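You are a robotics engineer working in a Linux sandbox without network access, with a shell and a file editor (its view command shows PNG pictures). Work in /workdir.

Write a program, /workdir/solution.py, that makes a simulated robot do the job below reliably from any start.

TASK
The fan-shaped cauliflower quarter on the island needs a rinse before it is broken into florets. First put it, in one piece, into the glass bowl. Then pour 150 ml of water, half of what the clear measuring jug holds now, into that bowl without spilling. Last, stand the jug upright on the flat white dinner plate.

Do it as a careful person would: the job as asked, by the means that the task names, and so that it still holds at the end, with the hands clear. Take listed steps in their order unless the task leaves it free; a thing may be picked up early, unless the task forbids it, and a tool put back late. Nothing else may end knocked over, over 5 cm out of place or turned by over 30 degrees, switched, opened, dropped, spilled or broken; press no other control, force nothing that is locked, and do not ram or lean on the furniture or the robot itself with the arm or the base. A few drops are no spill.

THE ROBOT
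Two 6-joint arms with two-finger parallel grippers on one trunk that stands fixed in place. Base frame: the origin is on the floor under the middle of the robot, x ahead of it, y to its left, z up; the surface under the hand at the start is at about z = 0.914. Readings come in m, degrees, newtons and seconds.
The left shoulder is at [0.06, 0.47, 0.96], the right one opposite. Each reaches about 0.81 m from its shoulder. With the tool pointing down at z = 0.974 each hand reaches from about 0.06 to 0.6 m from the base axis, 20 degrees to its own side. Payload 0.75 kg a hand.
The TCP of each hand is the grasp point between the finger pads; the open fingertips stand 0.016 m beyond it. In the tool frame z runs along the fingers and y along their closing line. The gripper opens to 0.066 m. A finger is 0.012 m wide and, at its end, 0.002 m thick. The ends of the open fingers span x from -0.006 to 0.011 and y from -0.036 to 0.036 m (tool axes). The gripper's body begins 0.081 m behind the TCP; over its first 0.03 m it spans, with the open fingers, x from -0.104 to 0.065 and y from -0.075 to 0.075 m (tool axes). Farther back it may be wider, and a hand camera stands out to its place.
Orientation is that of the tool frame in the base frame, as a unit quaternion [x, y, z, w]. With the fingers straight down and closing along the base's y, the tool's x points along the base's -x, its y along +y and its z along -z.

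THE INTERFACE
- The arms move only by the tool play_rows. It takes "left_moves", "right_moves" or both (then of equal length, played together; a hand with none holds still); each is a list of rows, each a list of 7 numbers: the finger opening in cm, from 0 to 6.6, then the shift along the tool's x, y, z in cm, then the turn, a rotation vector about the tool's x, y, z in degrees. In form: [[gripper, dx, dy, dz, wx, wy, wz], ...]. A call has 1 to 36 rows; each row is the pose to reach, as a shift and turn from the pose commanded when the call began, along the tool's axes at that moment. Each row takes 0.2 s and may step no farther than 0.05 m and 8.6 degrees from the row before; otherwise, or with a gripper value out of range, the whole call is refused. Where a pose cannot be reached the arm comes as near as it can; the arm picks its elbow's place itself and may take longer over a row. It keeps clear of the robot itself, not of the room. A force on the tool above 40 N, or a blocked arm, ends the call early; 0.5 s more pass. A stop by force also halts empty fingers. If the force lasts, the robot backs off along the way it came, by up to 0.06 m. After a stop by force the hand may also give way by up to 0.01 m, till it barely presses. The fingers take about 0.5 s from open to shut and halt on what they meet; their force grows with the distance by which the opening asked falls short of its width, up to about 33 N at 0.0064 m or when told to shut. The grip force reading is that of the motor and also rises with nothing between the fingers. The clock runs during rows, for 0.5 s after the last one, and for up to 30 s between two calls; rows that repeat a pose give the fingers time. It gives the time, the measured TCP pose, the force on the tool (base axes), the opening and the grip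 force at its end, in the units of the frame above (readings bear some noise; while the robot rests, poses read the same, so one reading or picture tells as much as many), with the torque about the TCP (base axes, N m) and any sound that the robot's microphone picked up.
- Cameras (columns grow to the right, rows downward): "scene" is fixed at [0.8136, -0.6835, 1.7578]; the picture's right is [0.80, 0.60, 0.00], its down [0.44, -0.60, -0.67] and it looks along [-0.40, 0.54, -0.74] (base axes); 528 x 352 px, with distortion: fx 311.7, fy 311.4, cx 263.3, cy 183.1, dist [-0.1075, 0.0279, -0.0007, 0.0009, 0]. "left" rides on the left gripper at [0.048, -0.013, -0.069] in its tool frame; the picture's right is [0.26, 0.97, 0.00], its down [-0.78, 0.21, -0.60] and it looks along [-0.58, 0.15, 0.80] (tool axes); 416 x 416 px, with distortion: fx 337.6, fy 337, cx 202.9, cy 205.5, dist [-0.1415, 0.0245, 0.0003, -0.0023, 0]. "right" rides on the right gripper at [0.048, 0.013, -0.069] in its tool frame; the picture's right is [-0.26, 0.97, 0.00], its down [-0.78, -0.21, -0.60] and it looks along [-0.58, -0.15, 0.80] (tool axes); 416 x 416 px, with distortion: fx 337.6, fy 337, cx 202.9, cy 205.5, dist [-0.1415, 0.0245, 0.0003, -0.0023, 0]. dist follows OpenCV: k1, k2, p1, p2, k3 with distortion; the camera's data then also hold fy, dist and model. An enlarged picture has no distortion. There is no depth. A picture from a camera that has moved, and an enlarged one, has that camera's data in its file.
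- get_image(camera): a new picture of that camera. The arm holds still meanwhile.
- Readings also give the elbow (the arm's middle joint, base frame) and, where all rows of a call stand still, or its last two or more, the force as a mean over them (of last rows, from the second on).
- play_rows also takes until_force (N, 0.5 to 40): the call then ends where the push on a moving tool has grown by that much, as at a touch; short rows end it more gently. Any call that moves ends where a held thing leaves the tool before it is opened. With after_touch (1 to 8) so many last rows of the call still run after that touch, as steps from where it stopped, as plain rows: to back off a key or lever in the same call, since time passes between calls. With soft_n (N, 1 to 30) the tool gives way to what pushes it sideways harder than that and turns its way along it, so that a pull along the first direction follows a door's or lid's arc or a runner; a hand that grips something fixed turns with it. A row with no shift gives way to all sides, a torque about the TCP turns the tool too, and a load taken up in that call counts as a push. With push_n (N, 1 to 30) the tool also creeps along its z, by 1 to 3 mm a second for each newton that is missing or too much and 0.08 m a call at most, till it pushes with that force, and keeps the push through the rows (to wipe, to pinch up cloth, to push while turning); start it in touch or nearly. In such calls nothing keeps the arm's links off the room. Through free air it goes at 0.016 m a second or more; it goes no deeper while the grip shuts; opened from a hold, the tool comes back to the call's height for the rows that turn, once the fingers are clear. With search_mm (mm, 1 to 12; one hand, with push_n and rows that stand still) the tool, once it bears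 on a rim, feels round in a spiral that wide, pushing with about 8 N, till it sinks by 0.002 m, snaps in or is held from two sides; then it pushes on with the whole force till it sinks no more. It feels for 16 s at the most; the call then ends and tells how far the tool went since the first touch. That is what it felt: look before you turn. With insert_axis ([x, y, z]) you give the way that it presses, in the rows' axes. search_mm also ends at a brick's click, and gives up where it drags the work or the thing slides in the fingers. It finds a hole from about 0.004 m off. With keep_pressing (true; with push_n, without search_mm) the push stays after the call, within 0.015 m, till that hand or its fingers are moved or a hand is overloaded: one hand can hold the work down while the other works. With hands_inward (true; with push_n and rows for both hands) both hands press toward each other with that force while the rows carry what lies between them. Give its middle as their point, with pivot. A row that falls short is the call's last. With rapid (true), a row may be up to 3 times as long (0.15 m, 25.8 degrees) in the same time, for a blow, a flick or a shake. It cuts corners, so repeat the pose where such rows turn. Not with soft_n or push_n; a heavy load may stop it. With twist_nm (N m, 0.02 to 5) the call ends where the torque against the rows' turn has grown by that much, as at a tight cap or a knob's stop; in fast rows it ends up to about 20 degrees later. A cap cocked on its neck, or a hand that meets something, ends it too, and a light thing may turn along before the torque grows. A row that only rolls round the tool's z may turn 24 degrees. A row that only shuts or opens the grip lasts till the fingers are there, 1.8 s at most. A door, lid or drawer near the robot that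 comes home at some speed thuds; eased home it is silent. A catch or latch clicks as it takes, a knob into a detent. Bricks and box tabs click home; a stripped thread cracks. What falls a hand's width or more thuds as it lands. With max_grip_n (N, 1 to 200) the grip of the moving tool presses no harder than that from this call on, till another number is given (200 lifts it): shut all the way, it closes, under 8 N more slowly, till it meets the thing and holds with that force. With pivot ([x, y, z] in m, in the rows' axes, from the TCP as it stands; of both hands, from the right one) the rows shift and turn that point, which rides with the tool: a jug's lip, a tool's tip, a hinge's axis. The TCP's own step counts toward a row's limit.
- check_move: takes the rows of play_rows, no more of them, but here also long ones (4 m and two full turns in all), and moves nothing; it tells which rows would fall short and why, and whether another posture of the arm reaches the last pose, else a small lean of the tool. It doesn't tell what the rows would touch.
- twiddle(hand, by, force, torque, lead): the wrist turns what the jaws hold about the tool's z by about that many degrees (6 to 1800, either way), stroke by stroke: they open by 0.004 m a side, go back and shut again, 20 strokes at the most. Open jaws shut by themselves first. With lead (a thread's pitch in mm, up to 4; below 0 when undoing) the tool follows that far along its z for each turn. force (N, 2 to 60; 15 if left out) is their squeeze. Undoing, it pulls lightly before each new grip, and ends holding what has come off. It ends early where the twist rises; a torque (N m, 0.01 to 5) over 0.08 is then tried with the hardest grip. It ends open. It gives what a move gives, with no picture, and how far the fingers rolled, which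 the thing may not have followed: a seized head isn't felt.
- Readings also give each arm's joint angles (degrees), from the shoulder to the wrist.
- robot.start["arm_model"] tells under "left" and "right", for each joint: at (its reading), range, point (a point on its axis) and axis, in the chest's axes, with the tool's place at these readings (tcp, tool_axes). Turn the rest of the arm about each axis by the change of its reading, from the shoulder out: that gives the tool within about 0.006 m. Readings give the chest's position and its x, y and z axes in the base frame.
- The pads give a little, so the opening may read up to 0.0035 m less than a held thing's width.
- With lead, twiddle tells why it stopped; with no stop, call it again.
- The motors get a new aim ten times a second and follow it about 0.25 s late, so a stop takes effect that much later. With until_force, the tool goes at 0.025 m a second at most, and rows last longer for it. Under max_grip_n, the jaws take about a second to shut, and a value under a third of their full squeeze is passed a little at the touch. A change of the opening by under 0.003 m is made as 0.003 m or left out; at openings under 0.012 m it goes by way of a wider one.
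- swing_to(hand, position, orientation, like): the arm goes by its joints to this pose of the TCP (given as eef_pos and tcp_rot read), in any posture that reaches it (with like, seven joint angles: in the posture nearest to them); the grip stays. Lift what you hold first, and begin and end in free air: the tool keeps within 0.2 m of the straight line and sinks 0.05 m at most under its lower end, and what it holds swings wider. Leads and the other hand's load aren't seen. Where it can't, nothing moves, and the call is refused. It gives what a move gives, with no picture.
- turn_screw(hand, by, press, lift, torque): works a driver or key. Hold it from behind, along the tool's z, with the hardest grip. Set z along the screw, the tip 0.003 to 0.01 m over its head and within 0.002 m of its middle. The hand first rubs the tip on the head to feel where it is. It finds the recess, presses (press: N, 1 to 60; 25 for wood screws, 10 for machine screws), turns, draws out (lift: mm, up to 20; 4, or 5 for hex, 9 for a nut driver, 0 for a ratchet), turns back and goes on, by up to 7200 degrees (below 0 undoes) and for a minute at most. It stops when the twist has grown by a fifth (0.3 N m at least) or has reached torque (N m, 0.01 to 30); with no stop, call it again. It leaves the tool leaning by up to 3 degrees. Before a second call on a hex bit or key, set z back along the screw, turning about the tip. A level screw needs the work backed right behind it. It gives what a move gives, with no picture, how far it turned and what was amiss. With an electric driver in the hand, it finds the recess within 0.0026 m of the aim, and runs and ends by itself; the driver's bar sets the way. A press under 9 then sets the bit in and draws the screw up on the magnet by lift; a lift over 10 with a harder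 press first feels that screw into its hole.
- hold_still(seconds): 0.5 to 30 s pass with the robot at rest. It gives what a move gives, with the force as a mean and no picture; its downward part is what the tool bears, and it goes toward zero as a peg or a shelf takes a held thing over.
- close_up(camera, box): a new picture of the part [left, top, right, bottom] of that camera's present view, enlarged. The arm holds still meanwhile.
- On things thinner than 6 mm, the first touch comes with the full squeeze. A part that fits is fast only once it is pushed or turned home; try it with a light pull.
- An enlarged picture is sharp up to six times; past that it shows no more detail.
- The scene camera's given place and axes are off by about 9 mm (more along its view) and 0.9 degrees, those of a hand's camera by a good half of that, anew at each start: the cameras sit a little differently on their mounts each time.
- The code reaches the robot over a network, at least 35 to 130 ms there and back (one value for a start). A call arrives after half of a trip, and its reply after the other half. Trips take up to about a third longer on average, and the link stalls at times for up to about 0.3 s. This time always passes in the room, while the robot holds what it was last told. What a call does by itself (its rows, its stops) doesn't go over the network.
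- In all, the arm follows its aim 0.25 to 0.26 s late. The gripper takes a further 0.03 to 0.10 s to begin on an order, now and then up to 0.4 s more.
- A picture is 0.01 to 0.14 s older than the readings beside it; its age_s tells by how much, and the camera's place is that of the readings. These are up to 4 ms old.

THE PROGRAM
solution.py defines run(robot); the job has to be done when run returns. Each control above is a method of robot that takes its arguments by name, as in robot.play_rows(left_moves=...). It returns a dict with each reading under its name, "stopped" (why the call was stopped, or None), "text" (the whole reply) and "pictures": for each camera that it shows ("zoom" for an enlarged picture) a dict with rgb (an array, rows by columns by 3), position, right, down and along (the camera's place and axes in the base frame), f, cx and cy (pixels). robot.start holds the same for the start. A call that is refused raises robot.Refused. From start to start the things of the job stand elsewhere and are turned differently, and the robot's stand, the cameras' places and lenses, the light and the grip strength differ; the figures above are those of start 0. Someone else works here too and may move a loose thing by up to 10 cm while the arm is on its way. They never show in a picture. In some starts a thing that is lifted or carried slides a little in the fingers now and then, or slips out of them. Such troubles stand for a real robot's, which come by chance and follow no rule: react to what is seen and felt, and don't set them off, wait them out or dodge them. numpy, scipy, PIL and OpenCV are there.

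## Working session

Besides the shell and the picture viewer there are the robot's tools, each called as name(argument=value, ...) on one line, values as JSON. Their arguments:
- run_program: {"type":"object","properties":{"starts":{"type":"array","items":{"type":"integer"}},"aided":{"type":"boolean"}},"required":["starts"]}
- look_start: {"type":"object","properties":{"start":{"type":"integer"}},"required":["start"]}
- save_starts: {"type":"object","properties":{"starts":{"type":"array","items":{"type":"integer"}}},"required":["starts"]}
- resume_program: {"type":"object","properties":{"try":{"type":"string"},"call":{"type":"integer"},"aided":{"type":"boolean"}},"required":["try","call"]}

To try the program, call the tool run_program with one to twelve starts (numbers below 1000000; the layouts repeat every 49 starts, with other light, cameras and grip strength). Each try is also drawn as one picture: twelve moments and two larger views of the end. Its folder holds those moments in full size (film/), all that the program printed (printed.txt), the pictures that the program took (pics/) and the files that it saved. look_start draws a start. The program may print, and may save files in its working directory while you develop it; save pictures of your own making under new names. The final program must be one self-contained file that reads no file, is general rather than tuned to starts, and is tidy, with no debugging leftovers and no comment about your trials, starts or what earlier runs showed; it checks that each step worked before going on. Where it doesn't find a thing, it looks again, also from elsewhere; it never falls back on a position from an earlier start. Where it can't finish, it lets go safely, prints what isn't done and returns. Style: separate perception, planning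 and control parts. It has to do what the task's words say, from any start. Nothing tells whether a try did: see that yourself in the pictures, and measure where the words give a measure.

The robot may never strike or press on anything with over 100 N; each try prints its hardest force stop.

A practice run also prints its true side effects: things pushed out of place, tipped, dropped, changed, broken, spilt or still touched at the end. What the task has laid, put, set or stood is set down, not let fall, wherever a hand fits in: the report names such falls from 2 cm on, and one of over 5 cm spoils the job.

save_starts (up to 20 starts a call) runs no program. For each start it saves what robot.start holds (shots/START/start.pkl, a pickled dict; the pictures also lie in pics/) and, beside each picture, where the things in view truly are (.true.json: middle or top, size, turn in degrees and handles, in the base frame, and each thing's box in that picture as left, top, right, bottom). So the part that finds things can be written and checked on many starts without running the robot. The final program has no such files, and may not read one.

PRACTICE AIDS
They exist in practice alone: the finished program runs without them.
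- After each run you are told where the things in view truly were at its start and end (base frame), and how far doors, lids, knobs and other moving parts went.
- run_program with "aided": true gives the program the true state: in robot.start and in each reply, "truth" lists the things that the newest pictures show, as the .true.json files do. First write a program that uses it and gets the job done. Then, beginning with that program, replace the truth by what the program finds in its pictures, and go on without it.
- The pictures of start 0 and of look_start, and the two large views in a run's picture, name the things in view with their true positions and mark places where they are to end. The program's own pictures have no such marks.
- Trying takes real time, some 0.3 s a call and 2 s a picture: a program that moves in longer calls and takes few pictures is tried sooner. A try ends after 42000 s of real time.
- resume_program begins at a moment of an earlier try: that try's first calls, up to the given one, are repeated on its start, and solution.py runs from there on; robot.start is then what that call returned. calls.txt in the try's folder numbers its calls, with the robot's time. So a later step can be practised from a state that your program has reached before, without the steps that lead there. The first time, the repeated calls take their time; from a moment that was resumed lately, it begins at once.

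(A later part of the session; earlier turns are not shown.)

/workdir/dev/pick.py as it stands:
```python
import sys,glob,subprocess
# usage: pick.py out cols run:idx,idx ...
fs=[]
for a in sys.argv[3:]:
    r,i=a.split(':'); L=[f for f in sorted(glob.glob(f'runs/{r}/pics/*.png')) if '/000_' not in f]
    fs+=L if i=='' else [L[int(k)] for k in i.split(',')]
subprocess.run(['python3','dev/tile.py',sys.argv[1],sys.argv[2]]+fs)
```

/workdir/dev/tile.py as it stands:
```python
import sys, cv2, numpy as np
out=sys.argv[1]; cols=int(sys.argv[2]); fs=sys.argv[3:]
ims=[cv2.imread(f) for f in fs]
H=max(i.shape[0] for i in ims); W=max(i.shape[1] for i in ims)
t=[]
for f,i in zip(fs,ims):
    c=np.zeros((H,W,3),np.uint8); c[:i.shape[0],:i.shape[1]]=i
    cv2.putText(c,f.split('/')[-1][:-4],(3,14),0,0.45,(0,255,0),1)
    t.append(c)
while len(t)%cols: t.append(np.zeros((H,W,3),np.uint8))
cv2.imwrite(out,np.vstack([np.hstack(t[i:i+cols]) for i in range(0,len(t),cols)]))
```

run_program(starts=[3,4,5,7,12,29,40], aided=true)

```text
start 3: the program ran to its end; ended at 69 s after 35 calls; force stops 0; side effects: none; picture: runs/017_start3/film.png
truly, at the start (base frame, m): cored cauliflower quarter middle [0.456, 0.281, 0.976], turned -90.0 degrees; glass bowl middle [0.409, 0.115, 0.961], turned -90.0 degrees; measuring jug middle [0.354, -0.115, 0.986], turned -64.0 degrees; dinner plate middle [0.36, -0.37, 0.926], turned -90.0 degrees; cauliflower floret middle [0.43, 0.331, 0.968], turned -90.0 degrees; cauliflower floret middle [0.415, 0.306, 0.947], turned -90.0 degrees; cauliflower floret middle [0.419, 0.266, 0.943], turned -90.0 degrees; cauliflower floret middle [0.437, 0.247, 0.954], turned -90.0 degrees; cauliflower floret middle [0.475,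 0.279, 0.942], turned -90.0 degrees; cauliflower floret middle [0.485, 0.263, 0.968], turned -90.0 degrees
truly, at the end (base frame, m): cored cauliflower quarter middle [0.456, 0.281, 0.976], turned -90.0 degrees; glass bowl middle [0.376, 0.152, 0.961], turned -82.0 degrees; measuring jug middle [0.36, -0.106, 0.986], turned -66.0 degrees; dinner plate middle [0.36, -0.37, 0.926], turned -90.0 degrees; cauliflower floret middle [0.43, 0.331, 0.968], turned -90.0 degrees; cauliflower floret middle [0.415, 0.306, 0.947], turned -90.0 degrees; cauliflower floret middle [0.419, 0.266, 0.943], turned -90.0 degrees; cauliflower floret middle [0.437, 0.247, 0.954], turned -90.0 degrees; cauliflower floret middle [0.475, 0.279, 0.942], turned -90.0 degrees; cauliflower floret middle [0.485, 0.263, 0.968], turned -90.0 degrees; round chopping block middle [0.75, -0.251, 0.953], turned -90.0 degrees; pale leaf rib middle [0.782, -0.193, 0.998], turned -90.0 degrees
tan 20 0.098 200 az 130
shut w 0.0091 g 26.9 Fz 2.6 ([0.354, -0.108, 0.987], -62.0, 0) 
up w 0.0091 g 27.3 Fz -12.9 ([0.363, -0.103, 1.086], -66.0, 8) 3.2
tilt66 w 0.0084 g 26.5 Fz -6.7 ([0.49, 0.027, 1.121], -59.0, 68) 66.4
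tilt72 w 0.0084 g 27.2 Fz -6.9 ([0.491, 0.037, 1.131], -78.0, 75) 71.7
back w 0.0084 g 27.6 Fz -1.5 ([0.494, 0.032, 1.045], -56.0, 6) 3.9

start 4: the program ran to its end; ended at 54 s after 36 calls; force stops 0; side effects: none; picture: runs/017_start4/film.png
truly, at the start (base frame, m): cored cauliflower quarter middle [0.456, 0.281, 0.976], turned -90.0 degrees; glass bowl middle [0.369, 0.095, 0.961], turned 97.0 degrees; measuring jug middle [0.356, -0.133, 0.986], turned -92.0 degrees; dinner plate middle [0.36, -0.37, 0.926], turned -90.0 degrees; cauliflower floret middle [0.43, 0.331, 0.968], turned -90.0 degrees; cauliflower floret middle [0.415, 0.306, 0.947], turned -90.0 degrees; cauliflower floret middle [0.419, 0.266, 0.943], turned -90.0 degrees; cauliflower floret middle [0.437, 0.247, 0.954], turned -90.0 degrees; cauliflower floret middle [0.485, 0.263, 0.968], turned -90.0 degrees
truly, at the end (base frame, m): cored cauliflower quarter middle [0.456, 0.281, 0.976], turned -90.0 degrees; glass bowl middle [0.36, 0.131, 0.961], turned 103.0 degrees; measuring jug middle [0.378, -0.142, 0.986], turned -86.0 degrees; dinner plate middle [0.36, -0.37, 0.926], turned -90.0 degrees; cauliflower floret middle [0.43, 0.331, 0.968], turned -90.0 degrees; cauliflower floret middle [0.415, 0.306, 0.947], turned -90.0 degrees; cauliflower floret middle [0.419, 0.266, 0.943], turned -90.0 degrees; cauliflower floret middle [0.437, 0.247, 0.954], turned -90.0 degrees; cauliflower floret middle [0.485, 0.263, 0.968], turned -90.0 degrees; cauliflower leaf middle [0.419, 0.235, 0.943], turned -90.0 degrees
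tan 35 0.098 200 az 140
shut w 0.0083 g 26.4 Fz 8.2 ([0.363, -0.134, 0.987], -92.0, 0) 
up w 0.0102 g 25.9 Fz -13.4 ([0.368, -0.138, 1.062], -84.0, 12) 6.4
tilt66 w 0.0096 g 26.4 Fz -6.3 ([0.477, 0.007, 1.093], -31.0, 66) 60.6
tilt72 w 0.0096 g 25.6 Fz -8.3 ([0.469, 0.01, 1.093], -32.0, 63) 58.0
back w 0.0096 g 26.3 Fz -6.9 ([0.475, 0.009, 1.102], -33.0, 67) 62.0

start 5: the program ran to its end; ended at 44 s after 37 calls; force stops 0; side effects: none; picture: runs/017_start5/film.png
truly, at the start (base frame, m): cored cauliflower quarter middle [0.456, 0.281, 0.976], turned -90.0 degrees; glass bowl middle [0.434, 0.086, 0.961], turned 96.0 degrees; measuring jug middle [0.356, -0.109, 0.986], turned 2.0 degrees; dinner plate middle [0.36, -0.37, 0.926], turned -90.0 degrees; cauliflower floret middle [0.43, 0.331, 0.968], turned -90.0 degrees; cauliflower floret middle [0.415, 0.306, 0.947], turned -90.0 degrees; cauliflower floret middle [0.46, 0.316, 0.947], turned -90.0 degrees; cauliflower floret middle [0.419, 0.266, 0.943], turned -90.0 degrees; cauliflower floret middle [0.437, 0.247, 0.954], turned -90.0 degrees; cauliflower floret middle [0.475, 0.279, 0.942], turned -90.0 degrees; cauliflower floret middle [0.485, 0.263, 0.968], turned -90.0 degrees
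truly, at the end (base frame, m): cored cauliflower quarter middle [0.456, 0.281, 0.976], turned -90.0 degrees; glass bowl middle [0.434, 0.086, 0.961], turned 96.0 degrees; measuring jug middle [0.363, -0.111, 0.986], turned 16.0 degrees; dinner plate middle [0.36, -0.37, 0.926], turned -90.0 degrees; cauliflower floret middle [0.43, 0.331, 0.968], turned -90.0 degrees; cauliflower floret middle [0.415, 0.306, 0.947], turned -90.0 degrees; cauliflower floret middle [0.46, 0.316, 0.947], turned -90.0 degrees; cauliflower floret middle [0.419, 0.266, 0.943], turned -90.0 degrees; cauliflower floret middle [0.437, 0.247, 0.954], turned -90.0 degrees; cauliflower floret middle [0.475, 0.279, 0.942], turned -90.0 degrees; cauliflower floret middle [0.485, 0.263, 0.968], turned -90.0 degrees; cauliflower leaf middle [0.419, 0.235, 0.943], turned -90.0 degrees; round chopping block middle [0.75, -0.251, 0.953], turned -90.0 degrees
rim 40 45 200 az 140
shut w 0.0095 g 32.3 Fz 7.2 ([0.35, -0.112, 0.987], 16.0, 0) 
STOP stopped in row 9 (right hand): the held thing left the tool; the comma
up w 0.0 g 23.9 Fz -0.8 ([0.361, -0.112, 0.986], 17.0, 0) 1.8
tilt66 w 0.0 g 23.8 Fz 0.3 ([0.361, -0.112, 0.986], 17.0, 0) 2.1
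tilt72 w 0.0 g 24.5 Fz 2.3 ([0.361, -0.112, 0.986], 17.0, 0) 2.3
back w 0.0 g 23.5 Fz 2.2 ([0.361, -0.112, 0.986], 17.0, 0) 3.3

start 7: the program ran to its end; ended at 57 s after 35 calls; force stops 0; side effects: none; picture: runs/017_start7/film.png
truly, at the start (base frame, m): cored cauliflower quarter middle [0.456, 0.281, 0.976], turned -90.0 degrees; glass bowl middle [0.409, 0.115, 0.961], turned -90.0 degrees; measuring jug middle [0.299, -0.109, 0.986], turned -37.0 degrees; dinner plate middle [0.36, -0.37, 0.926], turned -90.0 degrees; cauliflower floret middle [0.43, 0.331, 0.968], turned -90.0 degrees; cauliflower floret middle [0.415, 0.306, 0.947], turned -90.0 degrees; cauliflower floret middle [0.46, 0.316, 0.947], turned -90.0 degrees; cauliflower floret middle [0.437, 0.247, 0.954], turned -90.0 degrees; cauliflower floret middle [0.475, 0.279, 0.942], turned -90.0 degrees; cauliflower floret middle [0.485, 0.263, 0.968], turned -90.0 degrees; cauliflower crumb middle [0.654, -0.327, 0.994], turned -90.0 degrees
truly, at the end (base frame, m): cored cauliflower quarter middle [0.456, 0.281, 0.976], turned -90.0 degrees; glass bowl middle [0.41, 0.129, 0.961], turned -75.0 degrees; measuring jug middle [0.314, -0.134, 0.986], turned -59.0 degrees; dinner plate middle [0.36, -0.37, 0.926], turned -90.0 degrees; cauliflower floret middle [0.43, 0.331, 0.968], turned -90.0 degrees; cauliflower floret middle [0.415, 0.306, 0.947], turned -90.0 degrees; cauliflower floret middle [0.46, 0.316, 0.947], turned -90.0 degrees; cauliflower floret middle [0.437, 0.247, 0.954], turned -90.0 degrees; cauliflower floret middle [0.475, 0.279, 0.942], turned -90.0 degrees; cauliflower floret middle [0.485, 0.263, 0.968], turned -90.0 degrees
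rim 40 45 15 az 140
shut w 0.0118 g 13.5 Fz 15.9 ([0.292, -0.112, 0.99], -29.0, 5) 
up w 0.0056 g 15.5 Fz -14.7 ([0.31, -0.126, 1.079], -40.0, 16) 4.3
tilt66 w 0.0044 g 14.0 Fz -7.0 ([0.516, 0.038, 1.109], -74.0, 70) 65.2
tilt72 w 0.0041 g 12.6 Fz -0.3 ([0.515, 0.033, 1.134], -89.0, 77) 71.2
back w 0.0041 g 12.6 Fz -4.8 ([0.523, 0.023, 1.078], -55.0, 33) 26.8

start 12: the program ran to its end; ended at 0 s after 0 calls; force stops 0; side effects: none; picture: runs/017_start12/film.png
truly, at the start (base frame, m): cored cauliflower quarter middle [0.456, 0.281, 0.976], turned -90.0 degrees; glass bowl middle [0.409, 0.115, 0.961], turned -90.0 degrees; measuring jug middle [0.428, -0.078, 0.986], turned 10.0 degrees; dinner plate middle [0.36, -0.37, 0.926], turned -90.0 degrees; cauliflower floret middle [0.43, 0.331, 0.968], turned -90.0 degrees; cauliflower floret middle [0.415, 0.306, 0.947], turned -90.0 degrees; cauliflower floret middle [0.46, 0.316, 0.947], turned -90.0 degrees; cauliflower floret middle [0.419, 0.266, 0.943], turned -90.0 degrees; cauliflower floret middle [0.437, 0.247, 0.954], turned -90.0 degrees; cauliflower floret middle [0.475, 0.279, 0.942], turned -90.0 degrees; cauliflower floret middle [0.485, 0.263, 0.968], turned -90.0 degrees
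truly, at the end (base frame, m): cored cauliflower quarter middle [0.456, 0.281, 0.976], turned -90.0 degrees; glass bowl middle [0.409, 0.115, 0.961], turned -90.0 degrees; measuring jug middle [0.428, -0.078, 0.986], turned 10.0 degrees; dinner plate middle [0.36, -0.37, 0.926], turned -90.0 degrees; cauliflower floret middle [0.43, 0.331, 0.968], turned -90.0 degrees; cauliflower floret middle [0.415, 0.306, 0.947], turned -90.0 degrees; cauliflower floret middle [0.46, 0.316, 0.947], turned -90.0 degrees; cauliflower floret middle [0.419, 0.266, 0.943], turned -90.0 degrees; cauliflower floret middle [0.437, 0.247, 0.954], turned -90.0 degrees; cauliflower floret middle [0.475, 0.279, 0.942], turned -90.0 degrees; cauliflower floret middle [0.485, 0.263, 0.968], turned -90.0 degrees
no plan

start 29: the program ran to its end; ended at 0 s after 0 calls; force stops 0; side effects: none; picture: runs/017_start29/film.png
truly, at the start (base frame, m): cored cauliflower quarter middle [0.456, 0.281, 0.976], turned -90.0 degrees; glass bowl middle [0.409, 0.115, 0.961], turned -90.0 degrees; measuring jug middle [0.27, -0.122, 0.986], turned 104.0 degrees; dinner plate middle [0.36, -0.37, 0.926], turned -90.0 degrees; cauliflower floret middle [0.43, 0.331, 0.968], turned -90.0 degrees; cauliflower floret middle [0.415, 0.306, 0.947], turned -90.0 degrees; cauliflower floret middle [0.419, 0.266, 0.943], turned -90.0 degrees; cauliflower floret middle [0.437, 0.247, 0.954], turned -90.0 degrees; cauliflower floret middle [0.485, 0.263, 0.968], turned -90.0 degrees; cauliflower crumb middle [0.654, -0.327, 0.994], turned -90.0 degrees
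truly, at the end (base frame, m): cored cauliflower quarter middle [0.456, 0.281, 0.976], turned -90.0 degrees; glass bowl middle [0.409, 0.115, 0.961], turned -90.0 degrees; measuring jug middle [0.27, -0.122, 0.986], turned 104.0 degrees; dinner plate middle [0.36, -0.37, 0.926], turned -90.0 degrees; cauliflower floret middle [0.43, 0.331, 0.968], turned -90.0 degrees; cauliflower floret middle [0.415, 0.306, 0.947], turned -90.0 degrees; cauliflower floret middle [0.419, 0.266, 0.943], turned -90.0 degrees; cauliflower floret middle [0.437, 0.247, 0.954], turned -90.0 degrees; cauliflower floret middle [0.485, 0.263, 0.968], turned -90.0 degrees; cauliflower crumb middle [0.654, -0.327, 0.994], turned -90.0 degrees
no plan

start 40: the program ran to its end; ended at 0 s after 0 calls; force stops 0; side effects: none; picture: runs/017_start40/film.png
truly, at the start (base frame, m): cored cauliflower quarter middle [0.456, 0.281, 0.976], turned -90.0 degrees; glass bowl middle [0.446, 0.094, 0.961], turned 87.0 degrees; measuring jug middle [0.334, -0.128, 0.986], turned -168.0 degrees; dinner plate middle [0.36, -0.37, 0.926], turned -90.0 degrees; cauliflower floret middle [0.43, 0.331, 0.968], turned -90.0 degrees; cauliflower floret middle [0.415, 0.306, 0.947], turned -90.0 degrees; cauliflower floret middle [0.419, 0.266, 0.943], turned -90.0 degrees; cauliflower floret middle [0.437, 0.247, 0.954], turned -90.0 degrees; cauliflower floret middle [0.475, 0.279, 0.942], turned -90.0 degrees; cauliflower floret middle [0.485, 0.263, 0.968], turned -90.0 degrees
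truly, at the end (base frame, m): cored cauliflower quarter middle [0.456, 0.281, 0.976], turned -90.0 degrees; glass bowl middle [0.446, 0.094, 0.961], turned 87.0 degrees; measuring jug middle [0.334, -0.128, 0.986], turned -168.0 degrees; dinner plate middle [0.36, -0.37, 0.926], turned -90.0 degrees; cauliflower floret middle [0.43, 0.331, 0.968], turned -90.0 degrees; cauliflower floret middle [0.415, 0.306, 0.947], turned -90.0 degrees; cauliflower floret middle [0.419, 0.266, 0.943], turned -90.0 degrees; cauliflower floret middle [0.437, 0.247, 0.954], turned -90.0 degrees; cauliflower floret middle [0.475, 0.279, 0.942], turned -90.0 degrees; cauliflower floret middle [0.485, 0.263, 0.968], turned -90.0 degrees
no plan
```

```bash
cd /workdir
python3 dev/pick.py view/a.png 4 017_start3:0,2,3,4,5,6,7,8,9,10,11 017_start4:5,7,8,10; cut -c1-200 runs/017_start4/calls.txt | sed -n 14,30p; cat runs/017_start3/pics/0*zoom.json | head -c 600
```

```text
14 17.6 s play_rows
15 17.7 s close_up
16 21.2 s play_rows
17 22.1 s play_rows
18 25.1 s play_rows
19 28.7 s hold_still
20 28.8 s close_up
21 28.9 s get_image
22 29.7 s play_rows
23 29.8 s close_up
24 31.6 s play_rows
25 34.4 s play_rows
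26 36.0 s play_rows
27 39.6 s hold_still
28 39.8 s close_up
29 39.9 s get_image
30 40.9 s play_rows
{"position": [0.876, -0.6007, 1.7154], "right": [0.6609, 0.7505, 0.0], "down": [0.521, -0.4588, -0.7198], "along": [-0.5402, 0.4757, -0.6942], "f": 1088.8, "cx": 236.6, "cy": 260.6, "age_s": 0.052}{"position": [0.876, -0.6007, 1.7154], "right": [0.6609, 0.7505, 0.0], "down": [0.521, -0.4588, -0.7198], "along": [-0.5402, 0.4757, -0.6942], "f": 1155.3, "cx": 8.1, "cy": 250.5, "age_s": 0.022}{"position": [0.876, -0.6007, 1.7154], "right": [0.6609, 0.7505, 0.0], "down": [0.521, -0.4588, -0.7198], "along": [-0.5402, 0.4757, -0.6942], "f": 1534.0, "cx": -72.8, "cy": 231.5, "age_s": 0.027}{"position"
```

View /workdir/view/a.png

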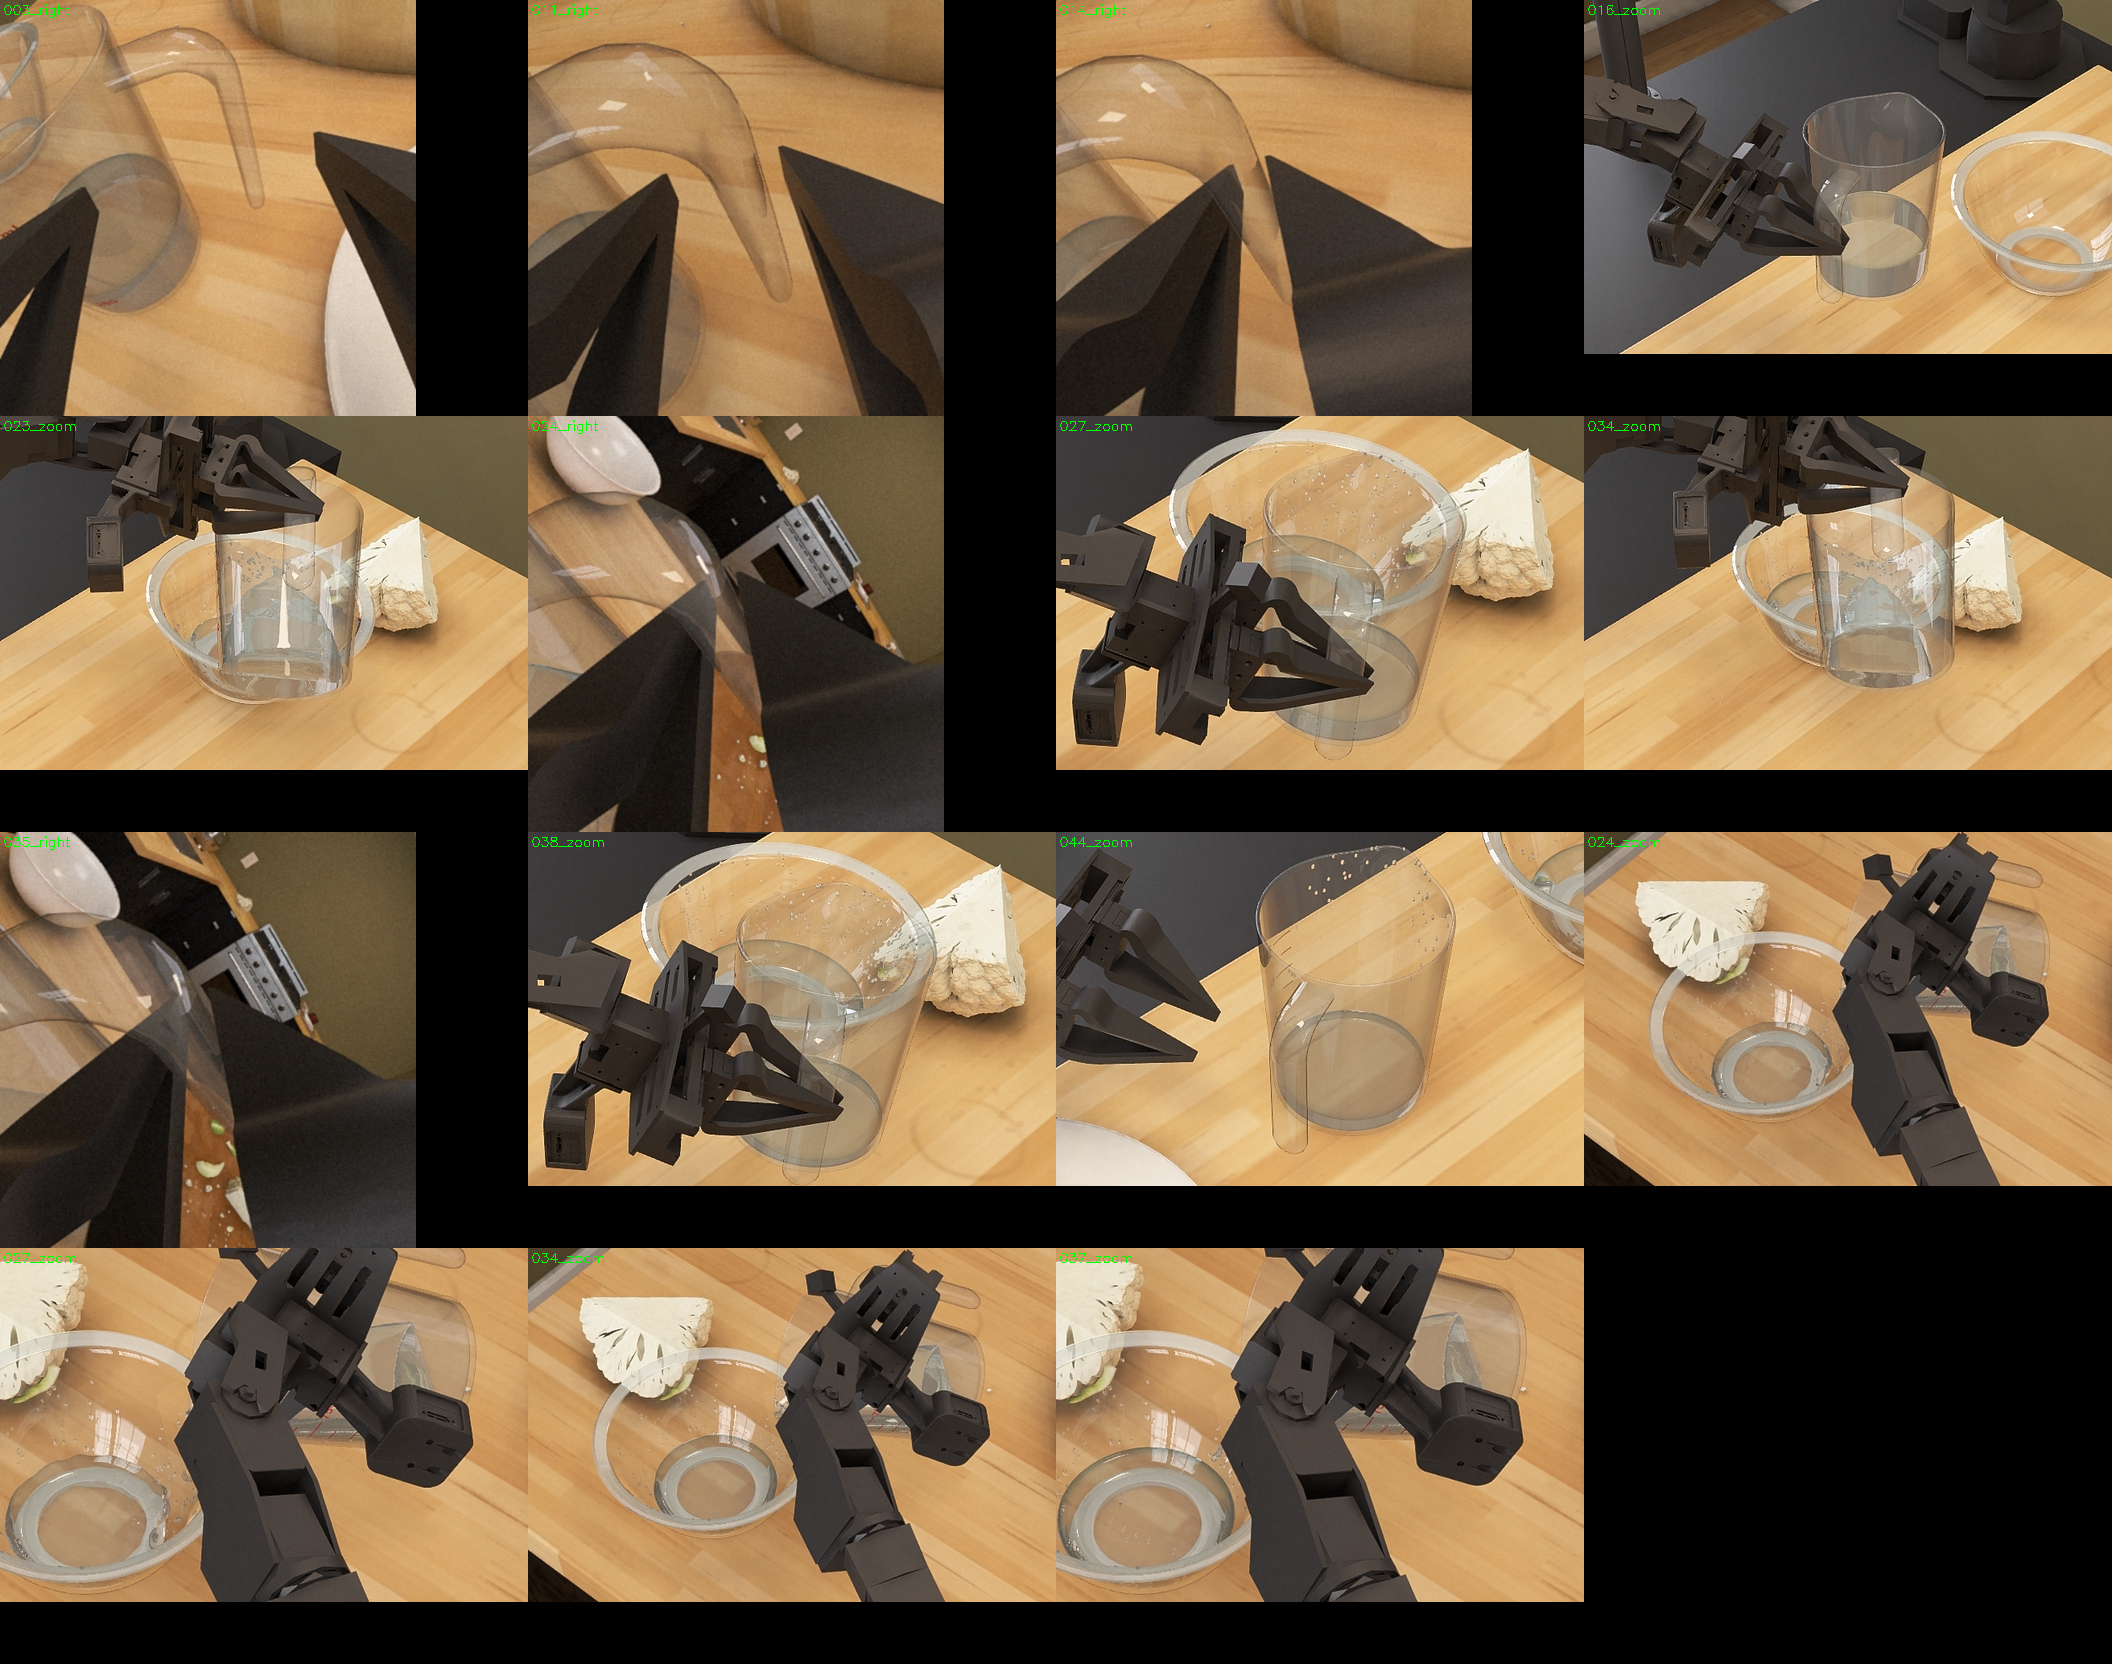

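```bash
cd /workdir; ls; ls src dev runs | head -150
```

```text
dev
pics
runs
shots
solution.py
src
start0
view
dev:
base.py
e1.py
e2.py
e3.py
e4.py
e5.py
e6.py
e7.py
e8.py
e9.py
faceA.png
faceB.png
faceT.png
fing.py
gsearch.py
gsearch2.py
hull.npz
j.py
jugfit.pkl
jugfit.py
lib.py
mk.sh
pick.py
planes.pkl
planes.py
q.py
qm.pkl
qm2.py
qmodel.py
recon.pkl
recon.py
recon2.pkl
recon2.py
sheet.py
surf.npz
tile.py
views.pkl

runs:
004_start11
005_start11
005_start5
006_start5
007_start0
007_start16
007_start21
007_start24
007_start28
007_start29
007_start4
007_start48
007_start6
007_start8
008_start24
008_start3
009_start0
009_start2
009_start5
010_start0
010_start2
010_start5
011_start12
011_start3
011_start4
011_start5
011_start7
012_start12
012_start26
012_start29
012_start3
012_start4
012_start40
012_start5
012_start7
013_start12
013_start26
013_start29
013_start3
013_start4
013_start40
013_start5
013_start7
014_start12
014_start26
014_start29
014_start3
014_start4
014_start40
014_start5
014_start7
015_start12
015_start26
015_start29
015_start3
015_start4
015_start40
015_start5
015_start7
016_start12
016_start26
016_start29
016_start3
016_start4
016_start40
016_start5
016_start7
017_start12
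017_start29
017_start3
017_start4
017_start40
017_start5
017_start7

src:
a_geometry.py
c_edges.py
d_shapes.py
e_find.py
```

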